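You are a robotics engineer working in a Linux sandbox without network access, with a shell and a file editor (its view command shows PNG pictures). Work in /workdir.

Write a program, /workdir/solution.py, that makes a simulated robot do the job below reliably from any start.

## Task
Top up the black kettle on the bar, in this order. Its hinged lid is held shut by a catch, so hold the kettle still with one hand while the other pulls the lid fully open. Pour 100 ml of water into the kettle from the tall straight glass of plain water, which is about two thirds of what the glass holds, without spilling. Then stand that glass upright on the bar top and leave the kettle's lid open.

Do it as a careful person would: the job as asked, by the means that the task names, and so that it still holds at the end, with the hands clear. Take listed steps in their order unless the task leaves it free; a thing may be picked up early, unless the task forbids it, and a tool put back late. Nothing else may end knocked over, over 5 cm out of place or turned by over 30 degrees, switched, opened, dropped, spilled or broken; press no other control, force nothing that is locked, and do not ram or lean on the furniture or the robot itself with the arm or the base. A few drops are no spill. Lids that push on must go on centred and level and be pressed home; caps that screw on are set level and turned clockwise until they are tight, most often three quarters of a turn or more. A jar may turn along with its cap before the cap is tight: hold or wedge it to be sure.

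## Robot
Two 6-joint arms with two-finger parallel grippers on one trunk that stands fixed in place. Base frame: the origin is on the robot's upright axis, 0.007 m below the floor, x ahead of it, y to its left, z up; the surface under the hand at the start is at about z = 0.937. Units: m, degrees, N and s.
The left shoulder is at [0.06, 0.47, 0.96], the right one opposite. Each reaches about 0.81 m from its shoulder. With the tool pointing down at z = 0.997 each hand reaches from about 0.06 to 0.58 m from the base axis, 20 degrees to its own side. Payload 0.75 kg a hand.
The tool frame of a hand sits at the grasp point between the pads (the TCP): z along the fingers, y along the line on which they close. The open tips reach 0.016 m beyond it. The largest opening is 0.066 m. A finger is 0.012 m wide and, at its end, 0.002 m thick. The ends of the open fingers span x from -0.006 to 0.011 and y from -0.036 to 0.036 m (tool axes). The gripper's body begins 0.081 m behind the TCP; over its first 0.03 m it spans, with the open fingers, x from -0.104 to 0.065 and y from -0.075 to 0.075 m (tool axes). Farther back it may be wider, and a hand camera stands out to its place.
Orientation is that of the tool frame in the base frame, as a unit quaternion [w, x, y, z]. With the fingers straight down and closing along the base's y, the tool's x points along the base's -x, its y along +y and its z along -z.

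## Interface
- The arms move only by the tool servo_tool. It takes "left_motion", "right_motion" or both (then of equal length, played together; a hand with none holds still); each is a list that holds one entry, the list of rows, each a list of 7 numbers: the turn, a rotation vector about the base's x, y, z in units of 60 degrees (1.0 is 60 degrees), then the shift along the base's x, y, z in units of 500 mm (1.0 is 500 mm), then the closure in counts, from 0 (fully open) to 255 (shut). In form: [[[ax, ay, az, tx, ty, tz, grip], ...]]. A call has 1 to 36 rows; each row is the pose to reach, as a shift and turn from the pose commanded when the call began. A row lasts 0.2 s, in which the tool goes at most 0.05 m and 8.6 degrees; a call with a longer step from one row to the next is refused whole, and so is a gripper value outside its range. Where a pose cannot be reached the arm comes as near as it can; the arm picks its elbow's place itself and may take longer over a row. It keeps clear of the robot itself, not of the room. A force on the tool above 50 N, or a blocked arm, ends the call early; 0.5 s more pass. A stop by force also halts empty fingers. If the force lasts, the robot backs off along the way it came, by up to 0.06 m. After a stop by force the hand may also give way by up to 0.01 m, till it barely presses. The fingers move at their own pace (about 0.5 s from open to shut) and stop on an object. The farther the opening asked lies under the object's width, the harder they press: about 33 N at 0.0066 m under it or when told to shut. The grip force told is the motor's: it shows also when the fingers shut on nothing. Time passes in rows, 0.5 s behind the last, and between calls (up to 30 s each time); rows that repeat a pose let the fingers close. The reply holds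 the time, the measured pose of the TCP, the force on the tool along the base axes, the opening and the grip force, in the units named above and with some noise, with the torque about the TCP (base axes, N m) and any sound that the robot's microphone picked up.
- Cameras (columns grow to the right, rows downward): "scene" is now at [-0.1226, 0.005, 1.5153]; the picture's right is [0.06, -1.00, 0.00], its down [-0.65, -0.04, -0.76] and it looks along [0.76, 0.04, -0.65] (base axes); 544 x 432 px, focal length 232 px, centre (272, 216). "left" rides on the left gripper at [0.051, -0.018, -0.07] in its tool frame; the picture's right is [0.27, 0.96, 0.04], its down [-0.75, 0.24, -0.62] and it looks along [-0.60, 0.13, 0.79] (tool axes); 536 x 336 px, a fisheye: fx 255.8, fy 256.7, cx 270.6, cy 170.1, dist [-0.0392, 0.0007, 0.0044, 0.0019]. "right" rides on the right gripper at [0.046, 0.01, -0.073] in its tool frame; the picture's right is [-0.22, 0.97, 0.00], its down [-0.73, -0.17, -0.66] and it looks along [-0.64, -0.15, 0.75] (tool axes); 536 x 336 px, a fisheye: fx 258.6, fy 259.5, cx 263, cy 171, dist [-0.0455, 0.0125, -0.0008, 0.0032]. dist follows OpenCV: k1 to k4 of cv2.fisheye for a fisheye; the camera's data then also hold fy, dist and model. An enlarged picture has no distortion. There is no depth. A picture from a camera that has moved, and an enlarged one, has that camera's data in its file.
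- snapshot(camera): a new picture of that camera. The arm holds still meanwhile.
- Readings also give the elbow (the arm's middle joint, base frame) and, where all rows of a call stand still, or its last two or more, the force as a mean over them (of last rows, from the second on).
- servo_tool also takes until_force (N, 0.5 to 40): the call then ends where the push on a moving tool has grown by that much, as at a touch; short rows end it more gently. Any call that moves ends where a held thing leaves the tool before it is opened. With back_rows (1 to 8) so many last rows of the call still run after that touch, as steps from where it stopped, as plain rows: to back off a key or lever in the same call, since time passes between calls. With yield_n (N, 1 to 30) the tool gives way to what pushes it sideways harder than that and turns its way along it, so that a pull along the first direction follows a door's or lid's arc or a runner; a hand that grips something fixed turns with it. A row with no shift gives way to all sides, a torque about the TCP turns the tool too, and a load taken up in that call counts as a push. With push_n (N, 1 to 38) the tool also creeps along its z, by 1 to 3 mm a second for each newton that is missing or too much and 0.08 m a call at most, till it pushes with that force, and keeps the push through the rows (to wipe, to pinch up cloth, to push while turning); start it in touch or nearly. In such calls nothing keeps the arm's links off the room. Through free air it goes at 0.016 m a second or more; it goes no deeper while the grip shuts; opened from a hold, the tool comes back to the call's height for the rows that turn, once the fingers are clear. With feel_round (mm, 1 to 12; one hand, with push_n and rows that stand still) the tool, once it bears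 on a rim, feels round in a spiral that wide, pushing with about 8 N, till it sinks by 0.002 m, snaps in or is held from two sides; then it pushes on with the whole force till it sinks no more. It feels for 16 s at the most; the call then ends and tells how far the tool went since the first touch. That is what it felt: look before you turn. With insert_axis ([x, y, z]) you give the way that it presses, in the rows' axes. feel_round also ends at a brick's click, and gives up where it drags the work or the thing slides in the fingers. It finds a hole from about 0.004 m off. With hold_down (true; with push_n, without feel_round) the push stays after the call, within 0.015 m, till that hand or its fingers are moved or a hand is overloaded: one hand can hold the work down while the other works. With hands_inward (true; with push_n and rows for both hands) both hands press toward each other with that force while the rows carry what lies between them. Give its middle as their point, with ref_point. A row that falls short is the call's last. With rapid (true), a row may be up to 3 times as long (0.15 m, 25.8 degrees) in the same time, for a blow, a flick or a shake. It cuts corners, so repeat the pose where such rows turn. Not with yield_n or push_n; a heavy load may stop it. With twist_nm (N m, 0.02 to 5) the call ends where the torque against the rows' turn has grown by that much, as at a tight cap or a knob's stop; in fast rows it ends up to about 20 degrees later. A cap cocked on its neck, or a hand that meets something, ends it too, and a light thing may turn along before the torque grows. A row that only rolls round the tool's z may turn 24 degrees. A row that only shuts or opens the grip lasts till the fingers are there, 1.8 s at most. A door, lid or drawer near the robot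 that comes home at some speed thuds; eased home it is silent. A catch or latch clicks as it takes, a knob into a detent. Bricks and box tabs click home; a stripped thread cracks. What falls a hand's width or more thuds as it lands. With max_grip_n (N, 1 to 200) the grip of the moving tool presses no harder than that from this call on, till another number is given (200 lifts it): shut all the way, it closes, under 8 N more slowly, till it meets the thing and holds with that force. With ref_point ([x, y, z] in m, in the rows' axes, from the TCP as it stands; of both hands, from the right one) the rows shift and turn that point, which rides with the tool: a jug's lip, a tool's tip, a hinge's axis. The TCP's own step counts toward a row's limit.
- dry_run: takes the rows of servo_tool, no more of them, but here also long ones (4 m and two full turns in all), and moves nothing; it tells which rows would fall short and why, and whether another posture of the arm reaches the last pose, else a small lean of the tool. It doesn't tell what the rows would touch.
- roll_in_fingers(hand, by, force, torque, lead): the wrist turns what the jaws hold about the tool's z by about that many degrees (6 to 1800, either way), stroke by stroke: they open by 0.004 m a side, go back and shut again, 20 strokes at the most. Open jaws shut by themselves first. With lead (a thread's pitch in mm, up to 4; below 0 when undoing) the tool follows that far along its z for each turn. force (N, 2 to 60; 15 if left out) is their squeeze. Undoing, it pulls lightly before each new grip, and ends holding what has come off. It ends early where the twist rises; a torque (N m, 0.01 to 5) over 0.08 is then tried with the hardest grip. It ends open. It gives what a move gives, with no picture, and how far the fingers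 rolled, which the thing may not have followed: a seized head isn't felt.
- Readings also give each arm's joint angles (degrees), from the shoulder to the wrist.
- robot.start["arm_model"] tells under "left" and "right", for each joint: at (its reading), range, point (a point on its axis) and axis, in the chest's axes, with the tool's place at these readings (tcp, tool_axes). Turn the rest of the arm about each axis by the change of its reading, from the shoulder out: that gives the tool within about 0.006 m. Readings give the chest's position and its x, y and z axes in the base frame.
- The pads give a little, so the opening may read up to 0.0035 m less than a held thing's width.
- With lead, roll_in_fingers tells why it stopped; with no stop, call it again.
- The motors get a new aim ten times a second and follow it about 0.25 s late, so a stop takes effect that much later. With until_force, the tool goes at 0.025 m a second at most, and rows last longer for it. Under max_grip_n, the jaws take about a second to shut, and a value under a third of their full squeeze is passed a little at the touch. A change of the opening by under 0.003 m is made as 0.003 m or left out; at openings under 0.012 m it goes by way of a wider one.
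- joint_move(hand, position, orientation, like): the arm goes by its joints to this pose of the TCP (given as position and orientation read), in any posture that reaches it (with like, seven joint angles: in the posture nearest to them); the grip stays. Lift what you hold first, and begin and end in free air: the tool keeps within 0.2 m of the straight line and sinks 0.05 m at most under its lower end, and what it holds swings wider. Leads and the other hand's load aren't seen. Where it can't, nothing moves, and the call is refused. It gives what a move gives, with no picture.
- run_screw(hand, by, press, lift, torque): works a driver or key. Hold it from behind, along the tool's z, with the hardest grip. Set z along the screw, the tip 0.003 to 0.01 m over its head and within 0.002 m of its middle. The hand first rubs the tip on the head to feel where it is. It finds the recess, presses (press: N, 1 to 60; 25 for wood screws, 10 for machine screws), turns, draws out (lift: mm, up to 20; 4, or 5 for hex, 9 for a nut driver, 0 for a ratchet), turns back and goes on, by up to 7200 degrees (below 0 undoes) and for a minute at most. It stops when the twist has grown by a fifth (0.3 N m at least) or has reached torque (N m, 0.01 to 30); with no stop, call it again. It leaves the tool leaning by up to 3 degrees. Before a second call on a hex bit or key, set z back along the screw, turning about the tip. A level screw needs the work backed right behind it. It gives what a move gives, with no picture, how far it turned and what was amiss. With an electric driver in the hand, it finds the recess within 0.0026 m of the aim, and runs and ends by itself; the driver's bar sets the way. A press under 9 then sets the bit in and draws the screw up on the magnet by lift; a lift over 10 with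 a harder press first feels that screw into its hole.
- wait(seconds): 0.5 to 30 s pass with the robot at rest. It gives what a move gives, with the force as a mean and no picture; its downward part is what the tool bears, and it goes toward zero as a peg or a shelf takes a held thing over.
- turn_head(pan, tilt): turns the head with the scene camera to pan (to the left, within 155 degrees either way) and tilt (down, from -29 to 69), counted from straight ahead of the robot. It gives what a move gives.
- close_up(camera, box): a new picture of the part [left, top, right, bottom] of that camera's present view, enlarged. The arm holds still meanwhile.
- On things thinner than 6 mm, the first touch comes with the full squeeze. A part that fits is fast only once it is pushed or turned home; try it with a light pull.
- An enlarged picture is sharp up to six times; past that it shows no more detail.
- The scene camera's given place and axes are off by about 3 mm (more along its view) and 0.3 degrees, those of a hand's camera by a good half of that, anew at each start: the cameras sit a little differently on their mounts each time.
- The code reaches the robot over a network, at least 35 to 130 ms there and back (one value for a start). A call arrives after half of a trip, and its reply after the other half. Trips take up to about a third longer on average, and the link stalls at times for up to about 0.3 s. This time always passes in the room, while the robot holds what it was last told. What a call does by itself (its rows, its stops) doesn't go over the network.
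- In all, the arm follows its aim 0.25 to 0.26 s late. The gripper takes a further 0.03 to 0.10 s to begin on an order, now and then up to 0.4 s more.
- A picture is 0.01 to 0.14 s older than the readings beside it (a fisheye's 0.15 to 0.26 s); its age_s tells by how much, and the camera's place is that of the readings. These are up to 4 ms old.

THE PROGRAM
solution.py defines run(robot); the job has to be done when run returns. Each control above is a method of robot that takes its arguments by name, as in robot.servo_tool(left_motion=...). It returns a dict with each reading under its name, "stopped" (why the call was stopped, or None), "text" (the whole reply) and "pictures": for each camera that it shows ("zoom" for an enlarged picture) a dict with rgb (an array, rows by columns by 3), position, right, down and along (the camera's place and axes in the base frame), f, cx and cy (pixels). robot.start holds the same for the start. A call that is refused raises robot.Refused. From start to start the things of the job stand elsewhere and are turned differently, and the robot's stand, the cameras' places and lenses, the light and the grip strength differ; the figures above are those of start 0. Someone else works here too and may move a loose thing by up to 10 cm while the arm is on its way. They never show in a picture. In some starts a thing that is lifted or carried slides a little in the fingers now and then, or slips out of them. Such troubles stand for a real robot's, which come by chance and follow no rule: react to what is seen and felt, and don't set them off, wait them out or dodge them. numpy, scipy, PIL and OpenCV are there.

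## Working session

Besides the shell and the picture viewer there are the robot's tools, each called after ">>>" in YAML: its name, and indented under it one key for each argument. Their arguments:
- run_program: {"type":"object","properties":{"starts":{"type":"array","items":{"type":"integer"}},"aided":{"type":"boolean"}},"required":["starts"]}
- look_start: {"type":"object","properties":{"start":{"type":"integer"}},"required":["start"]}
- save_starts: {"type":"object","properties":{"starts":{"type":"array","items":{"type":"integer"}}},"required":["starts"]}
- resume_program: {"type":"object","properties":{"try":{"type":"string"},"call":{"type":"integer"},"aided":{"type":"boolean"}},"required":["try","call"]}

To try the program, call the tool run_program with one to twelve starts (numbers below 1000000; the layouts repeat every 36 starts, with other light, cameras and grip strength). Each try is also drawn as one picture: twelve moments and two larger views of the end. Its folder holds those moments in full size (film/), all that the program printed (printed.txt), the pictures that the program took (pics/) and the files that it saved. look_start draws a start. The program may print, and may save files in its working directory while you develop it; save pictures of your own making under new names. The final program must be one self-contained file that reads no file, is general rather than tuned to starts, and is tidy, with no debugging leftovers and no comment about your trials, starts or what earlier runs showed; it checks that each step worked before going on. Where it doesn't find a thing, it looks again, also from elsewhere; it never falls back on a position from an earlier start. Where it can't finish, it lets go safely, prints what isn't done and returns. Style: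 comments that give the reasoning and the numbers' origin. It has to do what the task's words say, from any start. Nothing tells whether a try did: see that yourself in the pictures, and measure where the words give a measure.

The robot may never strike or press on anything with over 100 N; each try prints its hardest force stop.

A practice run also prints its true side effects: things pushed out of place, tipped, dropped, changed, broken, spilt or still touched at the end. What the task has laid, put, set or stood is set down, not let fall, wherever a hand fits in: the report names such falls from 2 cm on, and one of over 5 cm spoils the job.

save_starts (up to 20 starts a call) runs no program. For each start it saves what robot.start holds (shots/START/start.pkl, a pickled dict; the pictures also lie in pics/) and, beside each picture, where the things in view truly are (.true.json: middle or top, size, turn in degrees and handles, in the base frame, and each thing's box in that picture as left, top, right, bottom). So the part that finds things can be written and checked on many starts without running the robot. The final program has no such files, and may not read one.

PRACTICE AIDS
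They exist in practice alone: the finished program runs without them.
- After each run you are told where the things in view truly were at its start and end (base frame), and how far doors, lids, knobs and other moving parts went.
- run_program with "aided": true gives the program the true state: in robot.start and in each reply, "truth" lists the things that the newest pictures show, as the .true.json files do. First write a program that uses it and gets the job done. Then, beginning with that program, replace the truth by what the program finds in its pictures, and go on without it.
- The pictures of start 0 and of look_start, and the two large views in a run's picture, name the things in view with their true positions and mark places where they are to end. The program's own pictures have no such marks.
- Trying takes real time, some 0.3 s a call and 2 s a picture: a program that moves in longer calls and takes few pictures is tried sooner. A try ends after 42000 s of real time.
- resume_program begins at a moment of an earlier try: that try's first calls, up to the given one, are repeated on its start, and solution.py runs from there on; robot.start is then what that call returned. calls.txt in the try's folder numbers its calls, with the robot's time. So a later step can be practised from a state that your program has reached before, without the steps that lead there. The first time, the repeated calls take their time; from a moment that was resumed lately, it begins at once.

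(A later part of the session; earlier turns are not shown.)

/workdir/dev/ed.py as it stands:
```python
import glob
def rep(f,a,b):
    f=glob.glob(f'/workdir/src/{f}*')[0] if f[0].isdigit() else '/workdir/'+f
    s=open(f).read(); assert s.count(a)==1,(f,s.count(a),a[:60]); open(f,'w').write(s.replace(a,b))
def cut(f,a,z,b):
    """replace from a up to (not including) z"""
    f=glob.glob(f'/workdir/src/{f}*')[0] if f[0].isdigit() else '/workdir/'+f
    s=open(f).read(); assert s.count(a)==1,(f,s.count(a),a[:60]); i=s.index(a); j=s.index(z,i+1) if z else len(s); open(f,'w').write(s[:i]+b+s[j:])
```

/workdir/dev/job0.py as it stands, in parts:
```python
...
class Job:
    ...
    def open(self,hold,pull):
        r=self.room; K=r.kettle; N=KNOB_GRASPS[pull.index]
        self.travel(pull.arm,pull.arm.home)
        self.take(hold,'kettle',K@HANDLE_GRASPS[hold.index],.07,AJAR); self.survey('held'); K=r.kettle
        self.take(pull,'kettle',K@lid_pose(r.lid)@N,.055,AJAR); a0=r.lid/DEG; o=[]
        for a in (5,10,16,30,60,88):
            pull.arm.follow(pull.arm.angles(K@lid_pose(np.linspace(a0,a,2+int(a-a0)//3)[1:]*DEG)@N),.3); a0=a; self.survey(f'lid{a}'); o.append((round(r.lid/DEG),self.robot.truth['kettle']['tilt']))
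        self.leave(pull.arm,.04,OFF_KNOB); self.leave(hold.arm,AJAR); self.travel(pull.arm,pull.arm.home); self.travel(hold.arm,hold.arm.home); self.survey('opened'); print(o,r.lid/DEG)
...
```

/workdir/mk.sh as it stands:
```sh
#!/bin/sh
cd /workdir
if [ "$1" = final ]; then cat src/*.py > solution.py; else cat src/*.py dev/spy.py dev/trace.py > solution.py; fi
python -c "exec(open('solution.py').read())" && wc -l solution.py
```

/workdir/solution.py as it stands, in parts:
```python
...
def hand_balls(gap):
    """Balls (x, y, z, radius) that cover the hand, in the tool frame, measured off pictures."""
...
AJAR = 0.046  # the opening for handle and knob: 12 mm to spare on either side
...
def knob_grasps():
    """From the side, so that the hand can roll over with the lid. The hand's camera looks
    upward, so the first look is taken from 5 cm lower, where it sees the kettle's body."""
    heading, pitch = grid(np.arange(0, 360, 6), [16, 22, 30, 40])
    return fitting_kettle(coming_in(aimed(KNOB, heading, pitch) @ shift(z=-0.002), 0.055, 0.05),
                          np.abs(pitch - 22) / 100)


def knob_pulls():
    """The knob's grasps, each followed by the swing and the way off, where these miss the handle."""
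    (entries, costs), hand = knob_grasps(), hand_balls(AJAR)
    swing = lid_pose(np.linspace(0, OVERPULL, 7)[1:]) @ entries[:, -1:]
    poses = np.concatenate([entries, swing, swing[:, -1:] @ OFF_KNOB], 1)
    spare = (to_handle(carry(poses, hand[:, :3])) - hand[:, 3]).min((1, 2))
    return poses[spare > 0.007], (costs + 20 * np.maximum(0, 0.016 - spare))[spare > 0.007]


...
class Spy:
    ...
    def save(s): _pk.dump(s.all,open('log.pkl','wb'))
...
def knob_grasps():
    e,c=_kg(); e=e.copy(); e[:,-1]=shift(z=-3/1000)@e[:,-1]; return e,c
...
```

```bash
cd /workdir; for r in 098_start235 099_start233; do grep "^OPEN\|^CATCH\|^SWING\|^Trouble" runs/$r/log.txt | cut -c1-60 | tr '\n' '|'; echo; n=$(grep -n "^CATCH" runs/$r/log.txt | head -1 | cut -d: -f1); sed -n "$((n-7)),$((n-3))p" runs/$r/log.txt | cut -c1-80; done; ls -d runs/*start168 runs/*start162 | tr '\n' ' '; for r in 042_start162 042_start168 068_start168; do grep -B5 "^OPEN" runs/$r/log.txt | grep "#" | sed -n 2p | cut -c1-30;  grep -m1 "^OPEN" runs/$r/log.txt; done
```

```text
OPEN right (180,12,z0.08) 1.04 (102,16,z0.22) 0.86|CATCH 6 1 13 0 0.0|CATCH 9 1 17 0 0.1|CATCH 12 0 16 0 0.1|CATCH 15 3 20 0 0.1|CATCH 18 4 24 0 0.1|CATCH 21 5 27 0 0.2|CATCH 24 7 24 0 0.2|CATCH 27 16 26 0 7.6|SWING [-0.1 0.1 0.8 -0.5 0.3 0.0] 81.8 tilt 0|
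  #34 l t157.5 [0.368 0.056 1.160] F [-6 16 -7] gap 0.046 0.1  
  #35 l t158.5 [0.379 0.054 1.155] F [-7 16 -6] gap 0.046 0.0  
  #36 l t160.2 [0.420 0.051 1.143] F [-9 15 -5] gap 0.046 0.1  
  #37 l t161.2 [0.425 0.051 1.142] F [-8 14 -4] gap 0.046 0.0  
  #38 l t162.5 [0.424 0.049 1.142] F [-6 13 0] gap 0.0198 28.2  
OPEN right (180,12,z0.08) 1.04 (96,16,z0.22) 0.86|CATCH 6 -1 14 0 0.1|CATCH 9 0 17 0 0.1|CATCH 12 1 19 0 0.1|CATCH 15 13 16 0 9.6|SWING [0.4 -0.2 1.3 -0.5 0.0 -1.7] 82.0 tilt 0|SWING [-0.2 3.0 -0.5 -0.2 0.5 1.3] 81.5 tilt 0|
  #35 l t264.5 [0.390 0.033 1.179] F [-7 14 -6] gap 0.046 0.0  
  #36 l t265.5 [0.400 0.028 1.176] F [-9 14 -6] gap 0.046 0.2  
  #37 l t267.1 [0.435 0.008 1.161] F [-10 16 -6] gap 0.046 0.0  
  #38 l t268.0 [0.436 0.007 1.159] F [-10 16 -6] gap 0.046 0.1  
  #39 l t269.2 [0.437 0.007 1.159] F [-8 14 -0] gap 0.021 29.3  
runs/042_start162 runs/042_start168 runs/043_start162 runs/044_start162 runs/045_start162 runs/046_start162 runs/052_start162 runs/068_start168 runs/069_start168 runs/070_start162 runs/071_start168 runs/072_start162 runs/073_start168 runs/074_start162 runs/075_start162 runs/076_start168 runs/077_start162 runs/078_start162 runs/079_start168 runs/080_start162 runs/082_start168 runs/083_start168 runs/084_start168 runs/085_start168 runs/086_start162   #43 r t94.6 [0.214 -0.461 1.
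OPEN left (150,12,z0.08) 1.0 (240,22,z0.23) 0.92
  #17 l t35.5 [0.216 0.464 1.1
OPEN left (180,12,z0.08) 1.04 (282,22,z0.23) 0.88
  #16 l t41.5 [0.217 0.464 1.1
OPEN left (180,12,z0.08) 1.04 (282,22,z0.23) 0.88
```

```bash
cd /workdir && grep " 41.5 s" runs/068_start168/calls.txt; grep " 94.6 s" runs/042_start162/calls.txt
```

```text
16 41.5 s servo_tool
43 94.6 s servo_tool
```

>>> resume_program:
  try: "068_start168"
  call: 16
  aided: true

```text
start 168: the program ran to its end; ended at 223 s after 85 calls; force stops 0; side effects: none; picture: runs/100_start168/film.png
truly, at the start (base frame, m): kettle middle [0.436, -0.07, 1.033], turned 174.0 degrees; kettle lid middle [0.464, -0.073, 1.134], turned to -0.0 degrees (shut 0.0, open 82.0); tall glass middle [0.59, -0.056, 1.01], turned 146.0 degrees; right bar cupboard drawer middle [0.531, -0.4, 0.782], slid to 0.0 (shut 0.0, open 0.455)
truly, at the end (base frame, m): kettle middle [0.436, -0.07, 1.033], turned 175.0 degrees; kettle lid middle [0.414, -0.069, 1.191], turned to 82.0 degrees (shut 0.0, open 82.0)
truly, parts that move: kettle lid turns from 0 (shut) to 82 (open) degrees: -0 at the start, -0 to 82 on the way, 82 at the end; right bar cupboard drawer slides from 0 (shut) to 455 (open) mm: 0 at the start, 0 to 0 on the way, 0 at the end; kettle switch turns from 0 (shut) to 14 (open) degrees: -0 at the start, -0 to -0 on the way, 0 at the end; top left bar cupboard drawer slides from 0 (shut) to 455 (open) mm: 0 at the start, 0 to 0 on the way, 0 at the end; gift box lid turns from 0 (shut) to 170 (open) degrees: -0 at the start, -0 to -0 on the way, -0 at the end
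Not done: 0 ml are poured, not 100.
O [] scene [73.1]
```

>>> resume_program:
  try: "042_start162"
  call: 43
  aided: true

```text
start 162: the program ran to its end; ended at 265 s after 87 calls; force stops 0; side effects: kettle was pushed out of place; picture: runs/101_start162/film.png
truly, at the start (base frame, m): kettle middle [0.573, -0.18, 1.022], turned -77.0 degrees; kettle lid middle [0.567, -0.153, 1.123], turned to -0.0 degrees (shut 0.0, open 82.0); tall glass middle [0.693, 0.313, 0.999], turned -83.0 degrees; bar top top [0.781, 0.019, 0.924], turned -96.0 degrees; kettle switch middle [0.484, -0.225, 0.946], turned to -0.0 degrees (shut 0.0, open 14.0); light switch rocker middle [0.573, -0.724, 1.287], turned to 7.0 degrees (shut -7.0, open 7.0)
truly, at the end (base frame, m): kettle middle [0.481, -0.105, 1.022], turned -173.0 degrees; kettle lid middle [0.46, -0.108, 1.181], turned to 82.0 degrees (shut 0.0, open 82.0); tall glass middle [0.693, 0.313, 0.999], turned -83.0 degrees; bar top top [0.781, 0.019, 0.924], turned -96.0 degrees
truly, parts that move: kettle lid turns from 0 (shut) to 82 (open) degrees: -0 at the start, -0 to 82 on the way, 82 at the end; kettle switch turns from 0 (shut) to 14 (open) degrees: -0 at the start, -0 to -0 on the way, 0 at the end; light switch rocker turns from -7 (shut) to 7 (open) degrees: 7 at the start, 7 to 7 on the way, 7 at the end; gift box lid turns from 0 (shut) to 170 (open) degrees: -0 at the start, -0 to -0 on the way, -0 at the end; right bar cupboard drawer slides from 0 (shut) to 455 (open) mm: 0 at the start, 0 to 0 on the way, 0 at the end; top left bar cupboard drawer slides from 0 (shut) to 455 (open) mm: 0 at the start, 0 to 0 on the way, 0 at the end
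Not done: 0 ml are poured, not 100.
O [] scene [73.4]
```

```bash
cd /workdir && for r in 100_start168 101_start162; do grep "^OPEN\|^CATCH\|^SWING\|^Trouble" runs/$r/log.txt | cut -c1-60 | tr '\n' '|'; echo; n=$(grep -n "^CATCH" runs/$r/log.txt | head -1 | cut -d: -f1); sed -n "$((n-5)),$((n-3))p" runs/$r/log.txt | cut -c1-80; done
python - <<'E'
exec(open('dev/ed.py').read())
rep('70','''    (entries, costs), hand = knob_grasps(), hand_balls(AJAR)
''','''    (entries, costs), hand = knob_grasps(), hand_balls(AJAR)
    entries[:, -1, 2, 3] -= 0.003  # nearly down on the lid, since a stiff catch makes the pads creep up
''')
E
awk 'length>108' src/*.py; ./mk.sh final; rm -rf src_v9; cp -r src src_v9; cp solution.py solution_v9.py; diff solution_v8.py solution.py | grep -c '^[<>]'
```

```text
OPEN left (180,12,z0.08) 1.04 (264,22,z0.22) 0.89|CATCH 6 -1 23 0 0.1|CATCH 9 0 28 0 0.1|CATCH 12 0 17 0 0.2|CATCH 15 14 25 0 12.4|SWING [0.0 1.9 -0.2 0.5 0.4 0.9] 82.0 tilt 1|
  #46 r t149.9 [0.492 -0.119 1.171] F [-17 -9 -8] gap 0.0459 0.1  
  #47 r t151.5 [0.500 -0.077 1.154] F [-17 -10 -6] gap 0.0459 0.2  
  #48 r t153.2 [0.499 -0.076 1.155] F [-12 -7 1] gap 0.0224 32.9  
OPEN left (150,12,z0.08) 1.0 (240,22,z0.22) 0.92|CATCH 6 1 8 0 0.0|CATCH 9 2 24 0 0.1|CATCH 12 2 15 0 0.2|CATCH 15 4 19 0 0.2|CATCH 18 5 19 1 0.1|CATCH 21 14 24 1 6.2|SWING [0.2 -0.4 -0.3 0.2 0.4 0.8] 82.0 tilt 1|
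  #41 r t179.4 [0.522 -0.107 1.155] F [-16 -8 -6] gap 0.046 0.0  
  #42 r t180.4 [0.525 -0.105 1.154] F [-16 -8 -5] gap 0.046 0.1  
  #43 r t181.7 [0.526 -0.104 1.155] F [-16 -8 -0] gap 0.0207 23.3  
1941 solution.py
94
```

>>> run_program:
  starts: [274,269,256,271,242,243]

```text
start 274: the program ran to its end; ended at 662 s after 275 calls; force stops 0; side effects: none; picture: runs/102_start274/film.png
truly, at the start (base frame, m): kettle middle [0.519, -0.524, 1.026], turned 93.0 degrees; kettle lid middle [0.52, -0.552, 1.127], turned to -0.0 degrees (shut 0.0, open 82.0); tall glass middle [0.706, -0.3, 1.003], turned 133.0 degrees; bar top top [0.642, -0.464, 0.928], turned -95.0 degrees; kettle switch middle [0.614, -0.495, 0.95], turned to -0.0 degrees (shut 0.0, open 14.0)
truly, at the end (base frame, m): kettle middle [0.513, -0.526, 1.026], turned 91.0 degrees; kettle lid middle [0.512, -0.504, 1.184], turned to 81.9 degrees (shut 0.0, open 82.0); tall glass middle [0.533, -0.281, 1.003], turned 135.0 degrees; bar top top [0.642, -0.464, 0.928], turned -95.0 degrees
truly, parts that move: kettle lid turns from 0 (shut) to 82 (open) degrees: -0 at the start, -0 to 82 on the way, 81.9 at the end; kettle switch turns from 0 (shut) to 14 (open) degrees: -0 at the start, -0 to -0 on the way, 0 at the end; top left bar cupboard drawer slides from 0 (shut) to 455 (open) mm: 0 at the start, 0 to 0 on the way, 0 at the end; second left bar cupboard drawer slides from 0 (shut) to 455 (open) mm: 0 at the start, 0 to 0 on the way, 0 at the end; right bar cupboard drawer slides from 0 (shut) to 455 (open) mm: 0 at the start, 0 to 0 on the way, 0 at the end; atomiser button slides from 0 (shut) to 4 (open) mm: -0 at the start, -0 to -0 on the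 way, -0 at the end; gift box lid turns from 0 (shut) to 170 (open) degrees: -0 at the start, -0 to -0 on the way, -0 at the end
Done: about 105 ml poured.

start 269: the program ran to its end; ended at 812 s after 349 calls; force stops 0; side effects: none; picture: runs/102_start269/film.png
truly, at the start (base frame, m): kettle middle [0.495, -0.026, 1.035], turned -16.0 degrees; kettle lid middle [0.468, -0.018, 1.135], turned to -0.0 degrees (shut 0.0, open 82.0); tall glass middle [0.483, 0.174, 1.012], turned 176.0 degrees; bar top top [0.654, 0.098, 0.937], turned -95.0 degrees; kettle switch middle [0.491, -0.126, 0.959], turned to -0.0 degrees (shut 0.0, open 14.0); hip flask cap middle [0.701, -0.327, 1.029], turned -140.0 degrees
truly, at the end (base frame, m): kettle middle [0.494, -0.026, 1.035], turned -16.0 degrees; kettle lid middle [0.515, -0.031, 1.193], turned to 81.9 degrees (shut 0.0, open 82.0); tall glass middle [0.48, 0.175, 1.012], turned 92.0 degrees; bar top top [0.654, 0.098, 0.937], turned -95.0 degrees; light switch rocker middle [0.448, -0.645, 1.3], turned to 7.0 degrees (shut -7.0, open 7.0)
truly, parts that move: kettle lid turns from 0 (shut) to 82 (open) degrees: -0 at the start, -0 to 82 on the way, 81.9 at the end; kettle switch turns from 0 (shut) to 14 (open) degrees: -0 at the start, -0 to -0 on the way, 0 at the end; gift box lid turns from 0 (shut) to 170 (open) degrees: -0 at the start, -0 to -0 on the way, -0 at the end; right bar cupboard drawer slides from 0 (shut) to 455 (open) mm: 0 at the start, 0 to 0 on the way, 0 at the end; top left bar cupboard drawer slides from 0 (shut) to 455 (open) mm: 0 at the start, 0 to 0 on the way, 0 at the end; light switch rocker turns from -7 (shut) to 7 (open) degrees: 7 at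 the start, 7 to 7 on the way, 7 at the end; second left bar cupboard drawer slides from 0 (shut) to 455 (open) mm: 0 at the start, 0 to 0 on the way, 0 at the end
Trouble: the glass has slid by 15 mm in the fingers
Trouble: the glass has slid by 18 mm in the fingers
Done: about 101 ml poured.

start 256: the program ran to its end; ended at 746 s after 306 calls; force stops 0; side effects: none; picture: runs/102_start256/film.png
truly, at the start (base frame, m): kettle middle [0.484, 0.071, 1.027], turned 29.0 degrees; kettle lid middle [0.459, 0.058, 1.128], turned to -0.0 degrees (shut 0.0, open 82.0); tall glass middle [0.692, 0.158, 1.004], turned 121.0 degrees; light switch rocker middle [0.497, -0.695, 1.292], turned to 7.0 degrees (shut -7.0, open 7.0)
truly, at the end (base frame, m): kettle middle [0.482, 0.071, 1.027], turned 29.0 degrees; kettle lid middle [0.5, 0.082, 1.186], turned to 81.9 degrees (shut 0.0, open 82.0); tall glass middle [0.638, 0.212, 1.004], turned 115.0 degrees; light switch rocker middle [0.497, -0.695, 1.292], turned to 7.0 degrees (shut -7.0, open 7.0)
truly, parts that move: kettle lid turns from 0 (shut) to 82 (open) degrees: -0 at the start, -0 to 82 on the way, 81.9 at the end; light switch rocker turns from -7 (shut) to 7 (open) degrees: 7 at the start, 7 to 7 on the way, 7 at the end; kettle switch turns from 0 (shut) to 14 (open) degrees: -0 at the start, -0 to -0 on the way, 0 at the end; top left bar cupboard drawer slides from 0 (shut) to 455 (open) mm: 0 at the start, 0 to 0 on the way, 0 at the end; second left bar cupboard drawer slides from 0 (shut) to 455 (open) mm: 0 at the start, 0 to 0 on the way, 0 at the end; right bar cupboard drawer slides from 0 (shut) to 455 (open) mm: 0 at the start, 0 to 0 on the way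, 0 at the end
Trouble: the glass is not seen where it was
Done: about 99 ml poured.

start 271: the program ran to its end; ended at 424 s after 182 calls; force stops 0; side effects: none; picture: runs/102_start271/film.png
truly, at the start (base frame, m): kettle middle [0.422, 0.005, 1.021], turned -94.0 degrees; kettle lid middle [0.424, 0.033, 1.122], turned to -0.0 degrees (shut 0.0, open 82.0); tall glass middle [0.416, 0.39, 0.998], turned 4.0 degrees; bar top top [0.651, 0.189, 0.923], turned -87.0 degrees; light switch rocker middle [0.563, -0.577, 1.286], turned to 7.0 degrees (shut -7.0, open 7.0); top left bar cupboard drawer middle [0.506, 0.481, 0.771], slid to 0.0 (shut 0.0, open 0.455)
truly, at the end (base frame, m): kettle middle [0.405, 0.004, 1.021], turned -109.0 degrees; kettle lid middle [0.398, -0.017, 1.18], turned to 81.9 degrees (shut 0.0, open 82.0); tall glass middle [0.417, 0.388, 0.998], turned 5.0 degrees; bar top top [0.651, 0.189, 0.923], turned -87.0 degrees; light switch rocker middle [0.563, -0.577, 1.286], turned to 7.0 degrees (shut -7.0, open 7.0)
truly, parts that move: kettle lid turns from 0 (shut) to 82 (open) degrees: -0 at the start, -0 to 82 on the way, 81.9 at the end; light switch rocker turns from -7 (shut) to 7 (open) degrees: 7 at the start, 7 to 7 on the way, 7 at the end; top left bar cupboard drawer slides from 0 (shut) to 455 (open) mm: 0 at the start, 0 to 0 on the way, 0 at the end; kettle switch turns from 0 (shut) to 14 (open) degrees: -0 at the start, -0 to -0 on the way, 0 at the end; right bar cupboard drawer slides from 0 (shut) to 455 (open) mm: 0 at the start, 0 to 0 on the way, 0 at the end; gift box lid turns from 0 (shut) to 170 (open) degrees: -0 at the start, -0 to -0 on the way, -0 at the end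; second left bar cupboard drawer slides from 0 (shut) to 455 (open) mm: 0 at the start, 0 to 0 on the way, 0 at the end
Done: about 93 ml poured.

start 242: the program ran to its end; ended at 507 s after 215 calls; force stops 0; side effects: none; picture: runs/102_start242/film.png
truly, at the start (base frame, m): kettle middle [0.483, -0.011, 1.024], turned -45.0 degrees; kettle lid middle [0.464, 0.01, 1.124], turned to -0.0 degrees (shut 0.0, open 82.0); tall glass middle [0.534, 0.445, 1.001], turned 166.0 degrees; bar top top [0.659, 0.157, 0.926], turned -91.0 degrees; light switch rocker middle [0.513, -0.6, 1.289], turned to 7.0 degrees (shut -7.0, open 7.0); kettle switch middle [0.432, -0.096, 0.948], turned to -0.0 degrees (shut 0.0, open 14.0)
truly, at the end (base frame, m): kettle middle [0.479, -0.013, 1.024], turned -45.0 degrees; kettle lid middle [0.495, -0.028, 1.182], turned to 81.9 degrees (shut 0.0, open 82.0); tall glass middle [0.535, 0.444, 1.001], turned 167.0 degrees; bar top top [0.659, 0.157, 0.926], turned -91.0 degrees; light switch rocker middle [0.513, -0.6, 1.289], turned to 7.0 degrees (shut -7.0, open 7.0)
truly, parts that move: kettle lid turns from 0 (shut) to 82 (open) degrees: -0 at the start, -0 to 82 on the way, 81.9 at the end; light switch rocker turns from -7 (shut) to 7 (open) degrees: 7 at the start, 7 to 7 on the way, 7 at the end; kettle switch turns from 0 (shut) to 14 (open) degrees: -0 at the start, -0 to -0 on the way, 0 at the end; right bar cupboard drawer slides from 0 (shut) to 455 (open) mm: 0 at the start, 0 to 0 on the way, 0 at the end; gift box lid turns from 0 (shut) to 170 (open) degrees: -0 at the start, -0 to -0 on the way, -0 at the end; top left bar cupboard drawer slides from 0 (shut) to 455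 (open) mm: 0 at the start, 0 to 0 on the way, 0 at the end; second left bar cupboard drawer slides from 0 (shut) to 455 (open) mm: 0 at the start, 0 to 0 on the way, 0 at the end
Done: about 99 ml poured.

start 243: the program ran to its end; ended at 460 s after 202 calls; force stops 0; side effects: none; picture: runs/102_start243/film.png
truly, at the start (base frame, m): kettle middle [0.494, -0.022, 1.018], turned -65.0 degrees; kettle lid middle [0.483, 0.003, 1.119], turned to -0.0 degrees (shut 0.0, open 82.0); tall glass middle [0.468, 0.187, 0.996], turned 124.0 degrees; light switch rocker middle [0.455, -0.761, 1.283], turned to 7.0 degrees (shut -7.0, open 7.0); green bottle cap middle [0.716, -0.531, 1.014], turned -76.0 degrees
truly, at the end (base frame, m): kettle middle [0.493, -0.024, 1.018], turned -64.0 degrees; kettle lid middle [0.503, -0.043, 1.177], turned to 81.8 degrees (shut 0.0, open 82.0); tall glass middle [0.469, 0.187, 0.996], turned 112.0 degrees; bar top top [0.652, -0.015, 0.921], turned -95.0 degrees; light switch rocker middle [0.455, -0.761, 1.283], turned to 7.0 degrees (shut -7.0, open 7.0)
truly, parts that move: kettle lid turns from 0 (shut) to 82 (open) degrees: -0 at the start, -0 to 82 on the way, 81.8 at the end; light switch rocker turns from -7 (shut) to 7 (open) degrees: 7 at the start, 7 to 7 on the way, 7 at the end; gift box lid turns from 0 (shut) to 170 (open) degrees: -0 at the start, -0 to -0 on the way, -0 at the end; kettle switch turns from 0 (shut) to 14 (open) degrees: -0 at the start, -0 to -0 on the way, 0 at the end; right bar cupboard drawer slides from 0 (shut) to 455 (open) mm: 0 at the start, 0 to 0 on the way, 0 at the end; top left bar cupboard drawer slides from 0 (shut) to 455 (open) mm: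 0 at the start, 0 to 0 on the way, 0 at the end; second left bar cupboard drawer slides from 0 (shut) to 455 (open) mm: 0 at the start, 0 to 0 on the way, 0 at the end
Done: about 99 ml poured.
```

```bash
cd /workdir; cmp solution.py solution_v9.py && echo same
```

```text
same
```

>>> run_program:
  starts: [244,245,246,247,248,249]

```text
start 244: the program ran to its end; ended at 576 s after 244 calls; force stops 0; side effects: none; picture: runs/103_start244/film.png
truly, at the start (base frame, m): kettle middle [0.478, -0.074, 1.018], turned -72.0 degrees; kettle lid middle [0.469, -0.047, 1.119], turned to -0.0 degrees (shut 0.0, open 82.0); tall glass middle [0.694, 0.285, 0.995], turned 179.0 degrees; bar top top [0.76, 0.086, 0.92], turned -93.0 degrees; light switch rocker middle [0.581, -0.664, 1.283], turned to 7.0 degrees (shut -7.0, open 7.0); kettle switch middle [0.394, -0.127, 0.942], turned to -0.0 degrees (shut 0.0, open 14.0)
truly, at the end (base frame, m): kettle middle [0.483, -0.072, 1.018], turned -74.0 degrees; kettle lid middle [0.489, -0.093, 1.177], turned to 81.9 degrees (shut 0.0, open 82.0); tall glass middle [0.695, 0.285, 0.995], turned 179.0 degrees; bar top top [0.76, 0.086, 0.92], turned -93.0 degrees; light switch rocker middle [0.581, -0.664, 1.283], turned to 7.0 degrees (shut -7.0, open 7.0); kettle switch middle [0.396, -0.122, 0.942], turned to 0.0 degrees (shut 0.0, open 14.0)
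truly, parts that move: kettle lid turns from 0 (shut) to 82 (open) degrees: -0 at the start, -0 to 82 on the way, 81.9 at the end; light switch rocker turns from -7 (shut) to 7 (open) degrees: 7 at the start, 7 to 7 on the way, 7 at the end; kettle switch turns from 0 (shut) to 14 (open) degrees: -0 at the start, -0 to -0 on the way, 0 at the end; right bar cupboard drawer slides from 0 (shut) to 455 (open) mm: 0 at the start, 0 to 0 on the way, 0 at the end; gift box lid turns from 0 (shut) to 170 (open) degrees: -0 at the start, -0 to -0 on the way, -0 at the end; top left bar cupboard drawer slides from 0 (shut) to 455 (open) mm: 0 at the start, 0 to 0 on the way, 0 at the end; second left bar cupboard drawer slides from 0 (shut) to 455 (open) mm: 0 at the start, 0 to 0 on the way, 0 at the end
Done: about 101 ml poured.

start 245: the program ran to its end; ended at 876 s after 388 calls; force stops 0; side effects: none; picture: runs/103_start245/film.png
truly, at the start (base frame, m): kettle middle [0.39, -0.091, 1.036], turned 133.0 degrees; kettle lid middle [0.409, -0.112, 1.137], turned to -0.0 degrees (shut 0.0, open 82.0); tall glass middle [0.567, 0.151, 1.013], turned -144.0 degrees; bar top top [0.635, 0.071, 0.938], turned -89.0 degrees; light switch rocker middle [0.516, -0.692, 1.301], turned to 7.0 degrees (shut -7.0, open 7.0); top left bar cupboard drawer middle [0.503, 0.368, 0.786], slid to 0.0 (shut 0.0, open 0.455); hip flask cap middle [0.717, -0.357, 1.03], turned -69.0 degrees
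truly, at the end (base frame, m): kettle middle [0.385, -0.09, 1.036], turned 131.0 degrees; kettle lid middle [0.37, -0.074, 1.194], turned to 81.8 degrees (shut 0.0, open 82.0); tall glass middle [0.567, 0.154, 1.013], turned -150.0 degrees; bar top top [0.635, 0.071, 0.938], turned -89.0 degrees; light switch rocker middle [0.516, -0.692, 1.301], turned to 7.0 degrees (shut -7.0, open 7.0)
truly, parts that move: kettle lid turns from 0 (shut) to 82 (open) degrees: -0 at the start, -0 to 82 on the way, 81.8 at the end; light switch rocker turns from -7 (shut) to 7 (open) degrees: 7 at the start, 7 to 7 on the way, 7 at the end; top left bar cupboard drawer slides from 0 (shut) to 455 (open) mm: 0 at the start, 0 to 0 on the way, 0 at the end; kettle switch turns from 0 (shut) to 14 (open) degrees: -0 at the start, -0 to -0 on the way, 0 at the end; right bar cupboard drawer slides from 0 (shut) to 455 (open) mm: 0 at the start, 0 to 0 on the way, 0 at the end; gift box lid turns from 0 (shut) to 170 (open) degrees: -0 at the start, -0 to -0 on the way, -0 at the end; second left bar cupboard drawer slides from 0 (shut) to 455 (open) mm: 0 at the start, 0 to 0 on the way, 0 at the end
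Trouble: the glass has slid by 48 mm in the fingers
Done: about 108 ml poured.

start 246: the program ran to its end; ended at 968 s after 409 calls; force stops 0; side effects: none; picture: runs/103_start246/film.png
truly, at the start (base frame, m): kettle middle [0.523, 0.033, 1.035], turned 33.0 degrees; kettle lid middle [0.499, 0.019, 1.135], turned to -0.0 degrees (shut 0.0, open 82.0); tall glass middle [0.549, 0.245, 1.012], turned 46.0 degrees; bar top top [0.686, 0.189, 0.937], turned -91.0 degrees; light switch rocker middle [0.533, -0.567, 1.3], turned to 7.0 degrees (shut -7.0, open 7.0); plug middle [0.466, -0.805, 0.933], turned -91.0 degrees
truly, at the end (base frame, m): kettle middle [0.524, 0.039, 1.035], turned 30.0 degrees; kettle lid middle [0.543, 0.051, 1.193], turned to 81.8 degrees (shut 0.0, open 82.0); tall glass middle [0.587, 0.388, 1.012], turned 76.0 degrees; bar top top [0.686, 0.189, 0.937], turned -91.0 degrees; light switch rocker middle [0.533, -0.567, 1.3], turned to 7.0 degrees (shut -7.0, open 7.0)
truly, parts that move: kettle lid turns from 0 (shut) to 82 (open) degrees: -0 at the start, -0 to 82 on the way, 81.8 at the end; light switch rocker turns from -7 (shut) to 7 (open) degrees: 7 at the start, 7 to 7 on the way, 7 at the end; kettle switch turns from 0 (shut) to 14 (open) degrees: -0 at the start, -0 to -0 on the way, 0 at the end; right bar cupboard drawer slides from 0 (shut) to 455 (open) mm: 0 at the start, 0 to 0 on the way, 0 at the end; gift box lid turns from 0 (shut) to 170 (open) degrees: -0 at the start, -0 to -0 on the way, -0 at the end; top left bar cupboard drawer slides from 0 (shut) to 455 (open) mm: 0 at the start, 0 to 0 on the way, 0 at the end; second left bar cupboard drawer slides from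 0 (shut) to 455 (open) mm: 0 at the start, 0 to 0 on the way, 0 at the end
Trouble: the glass has slid by 46 mm in the fingers
Trouble: the glass has slid by 16 mm in the fingers
Done: about 94 ml poured.

start 247: the program ran to its end; ended at 582 s after 247 calls; force stops 0; side effects: none; picture: runs/103_start247/film.png
truly, at the start (base frame, m): kettle middle [0.425, -0.072, 1.032], turned -22.0 degrees; kettle lid middle [0.4, -0.061, 1.133], turned to -0.0 degrees (shut 0.0, open 82.0); tall glass middle [0.631, 0.193, 1.009], turned 174.0 degrees; bar top top [0.647, 0.121, 0.934], turned -92.0 degrees; light switch rocker middle [0.485, -0.633, 1.297], turned to 7.0 degrees (shut -7.0, open 7.0); kettle switch middle [0.411, -0.171, 0.956], turned to -0.0 degrees (shut 0.0, open 14.0); top left bar cupboard drawer middle [0.532, 0.426, 0.782], slid to 0.0 (shut 0.0, open 0.455); green bottle cap middle [0.724, -0.389, 1.027], turned -114.0 degrees
truly, at the end (base frame, m): kettle middle [0.427, -0.07, 1.032], turned -21.0 degrees; kettle lid middle [0.447, -0.077, 1.191], turned to 81.9 degrees (shut 0.0, open 82.0); tall glass middle [0.632, 0.194, 1.009], turned -180.0 degrees; bar top top [0.647, 0.121, 0.934], turned -92.0 degrees; light switch rocker middle [0.485, -0.633, 1.297], turned to 7.0 degrees (shut -7.0, open 7.0); kettle switch middle [0.414, -0.169, 0.956], turned to 0.0 degrees (shut 0.0, open 14.0)
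truly, parts that move: kettle lid turns from 0 (shut) to 82 (open) degrees: -0 at the start, -0 to 82 on the way, 81.9 at the end; light switch rocker turns from -7 (shut) to 7 (open) degrees: 7 at the start, 7 to 7 on the way, 7 at the end; kettle switch turns from 0 (shut) to 14 (open) degrees: -0 at the start, -0 to -0 on the way, 0 at the end; top left bar cupboard drawer slides from 0 (shut) to 455 (open) mm: 0 at the start, 0 to 0 on the way, 0 at the end; gift box lid turns from 0 (shut) to 170 (open) degrees: -0 at the start, -0 to -0 on the way, -0 at the end; right bar cupboard drawer slides from 0 (shut) to 455 (open) mm: 0 at the start, 0 to 0 on the way, 0 at the end; second left bar cupboard drawer slides from 0 (shut) to 455 (open) mm: 0 at the start, 0 to 0 on the way, 0 at the end
Done: about 105 ml poured.

start 248: the program ran to its end; ended at 766 s after 335 calls; force stops 0; side effects: none; picture: runs/103_start248/film.png
truly, at the start (base frame, m): kettle middle [0.519, -0.029, 1.021], turned -10.0 degrees; kettle lid middle [0.491, -0.024, 1.121], turned to -0.0 degrees (shut 0.0, open 82.0); tall glass middle [0.532, 0.278, 0.998], turned -165.0 degrees; light switch rocker middle [0.582, -0.746, 1.286], turned to 7.0 degrees (shut -7.0, open 7.0)
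truly, at the end (base frame, m): kettle middle [0.523, -0.032, 1.021], turned -10.0 degrees; kettle lid middle [0.545, -0.035, 1.179], turned to 81.9 degrees (shut 0.0, open 82.0); tall glass middle [0.526, 0.273, 0.998], turned -178.0 degrees
truly, parts that move: kettle lid turns from 0 (shut) to 82 (open) degrees: -0 at the start, -0 to 82 on the way, 81.9 at the end; light switch rocker turns from -7 (shut) to 7 (open) degrees: 7 at the start, 7 to 7 on the way, 7 at the end; gift box lid turns from 0 (shut) to 170 (open) degrees: -0 at the start, -0 to -0 on the way, -0 at the end; kettle switch turns from 0 (shut) to 14 (open) degrees: -0 at the start, -0 to -0 on the way, 0 at the end; right bar cupboard drawer slides from 0 (shut) to 455 (open) mm: 0 at the start, 0 to 0 on the way, 0 at the end; top left bar cupboard drawer slides from 0 (shut) to 455 (open) mm: 0 at the start, 0 to 0 on the way, 0 at the end; second left bar cupboard drawer slides from 0 (shut) to 455 (open) mm: 0 at the start, 0 to 0 on the way, 0 at the end
Trouble: the glass has slid by 16 mm in the fingers
Done: about 99 ml poured.

start 249: the program ran to its end; ended at 499 s after 220 calls; force stops 0; side effects: none; picture: runs/103_start249/film.png
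truly, at the start (base frame, m): kettle middle [0.34, -0.052, 1.02], turned -76.0 degrees; kettle lid middle [0.334, -0.025, 1.121], turned to -0.0 degrees (shut 0.0, open 82.0); tall glass middle [0.575, 0.16, 0.997], turned 127.0 degrees; bar top top [0.638, 0.115, 0.922], turned -94.0 degrees; hip flask cap middle [0.682, -0.349, 1.015], turned -99.0 degrees; kettle switch middle [0.252, -0.099, 0.944], turned to -0.0 degrees (shut 0.0, open 14.0); round hip flask middle [0.682, -0.349, 0.97], turned -99.0 degrees
truly, at the end (base frame, m): kettle middle [0.336, -0.05, 1.02], turned -76.0 degrees; kettle lid middle [0.342, -0.071, 1.179], turned to 81.9 degrees (shut 0.0, open 82.0); tall glass middle [0.576, 0.16, 0.997], turned 126.0 degrees; bar top top [0.638, 0.115, 0.922], turned -94.0 degrees; light switch rocker middle [0.456, -0.635, 1.285], turned to 7.0 degrees (shut -7.0, open 7.0); kettle switch middle [0.248, -0.096, 0.944], turned to 0.0 degrees (shut 0.0, open 14.0)
truly, parts that move: kettle lid turns from 0 (shut) to 82 (open) degrees: -0 at the start, -0 to 82 on the way, 81.9 at the end; kettle switch turns from 0 (shut) to 14 (open) degrees: -0 at the start, -0 to -0 on the way, 0 at the end; right bar cupboard drawer slides from 0 (shut) to 455 (open) mm: 0 at the start, 0 to 0 on the way, 0 at the end; gift box lid turns from 0 (shut) to 170 (open) degrees: -0 at the start, -0 to -0 on the way, -0 at the end; top left bar cupboard drawer slides from 0 (shut) to 455 (open) mm: 0 at the start, 0 to 0 on the way, 0 at the end; light switch rocker turns from -7 (shut) to 7 (open) degrees: 7 at the start, 7 to 7 on the way, 7 at the end
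Done: about 98 ml poured.
```

```bash
cd /workdir; cmp solution.py solution_v9.py && cmp solution.py runs/103_start249/solution.py && echo same; grep -n -i "open(\|pickle\|truth\|start [0-9]\|trial\|debug\|TODO" solution.py; grep -n "print(" solution.py; python -m pyflakes solution.py 2>&1 | head -5; python - <<'E'
from PIL import Image, ImageDraw
import glob
rs=sorted(glob.glob('runs/102_*')+glob.glob('runs/103_*'))
o=Image.new('RGB',(1520,840))
for k,r in enumerate(rs):
    im=Image.open(sorted(glob.glob(r+'/film/*.png'))[-1]).convert('RGB').crop((130,60,510,340)).point(lambda v:255*(v/255)**0.7)
    ImageDraw.Draw(im).text((3,3),r[-3:],fill='yellow'); o.paste(im,((k%4)*380,(k//4)*280))
o.save('/tmp/m.png')
E
```

```text
same
1629:                print(f"Trouble: {trouble}")
1669:        print(f"Not done: {'; '.join(undone)}." if undone else f"Done: about {self.poured:.0f} ml poured.")
python3.13: No module named pyflakes
```

View /tmp/m.png

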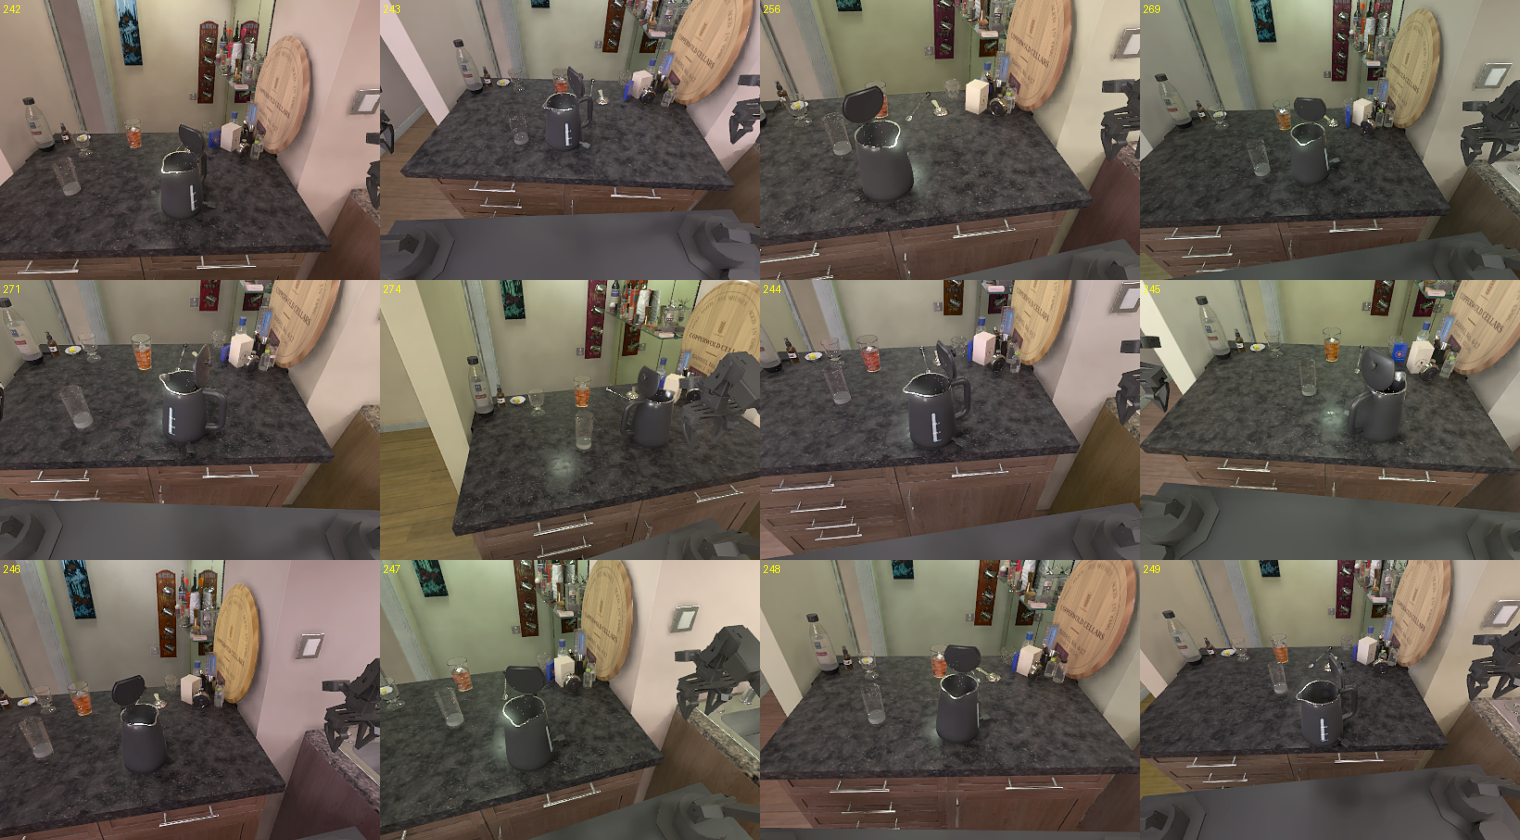

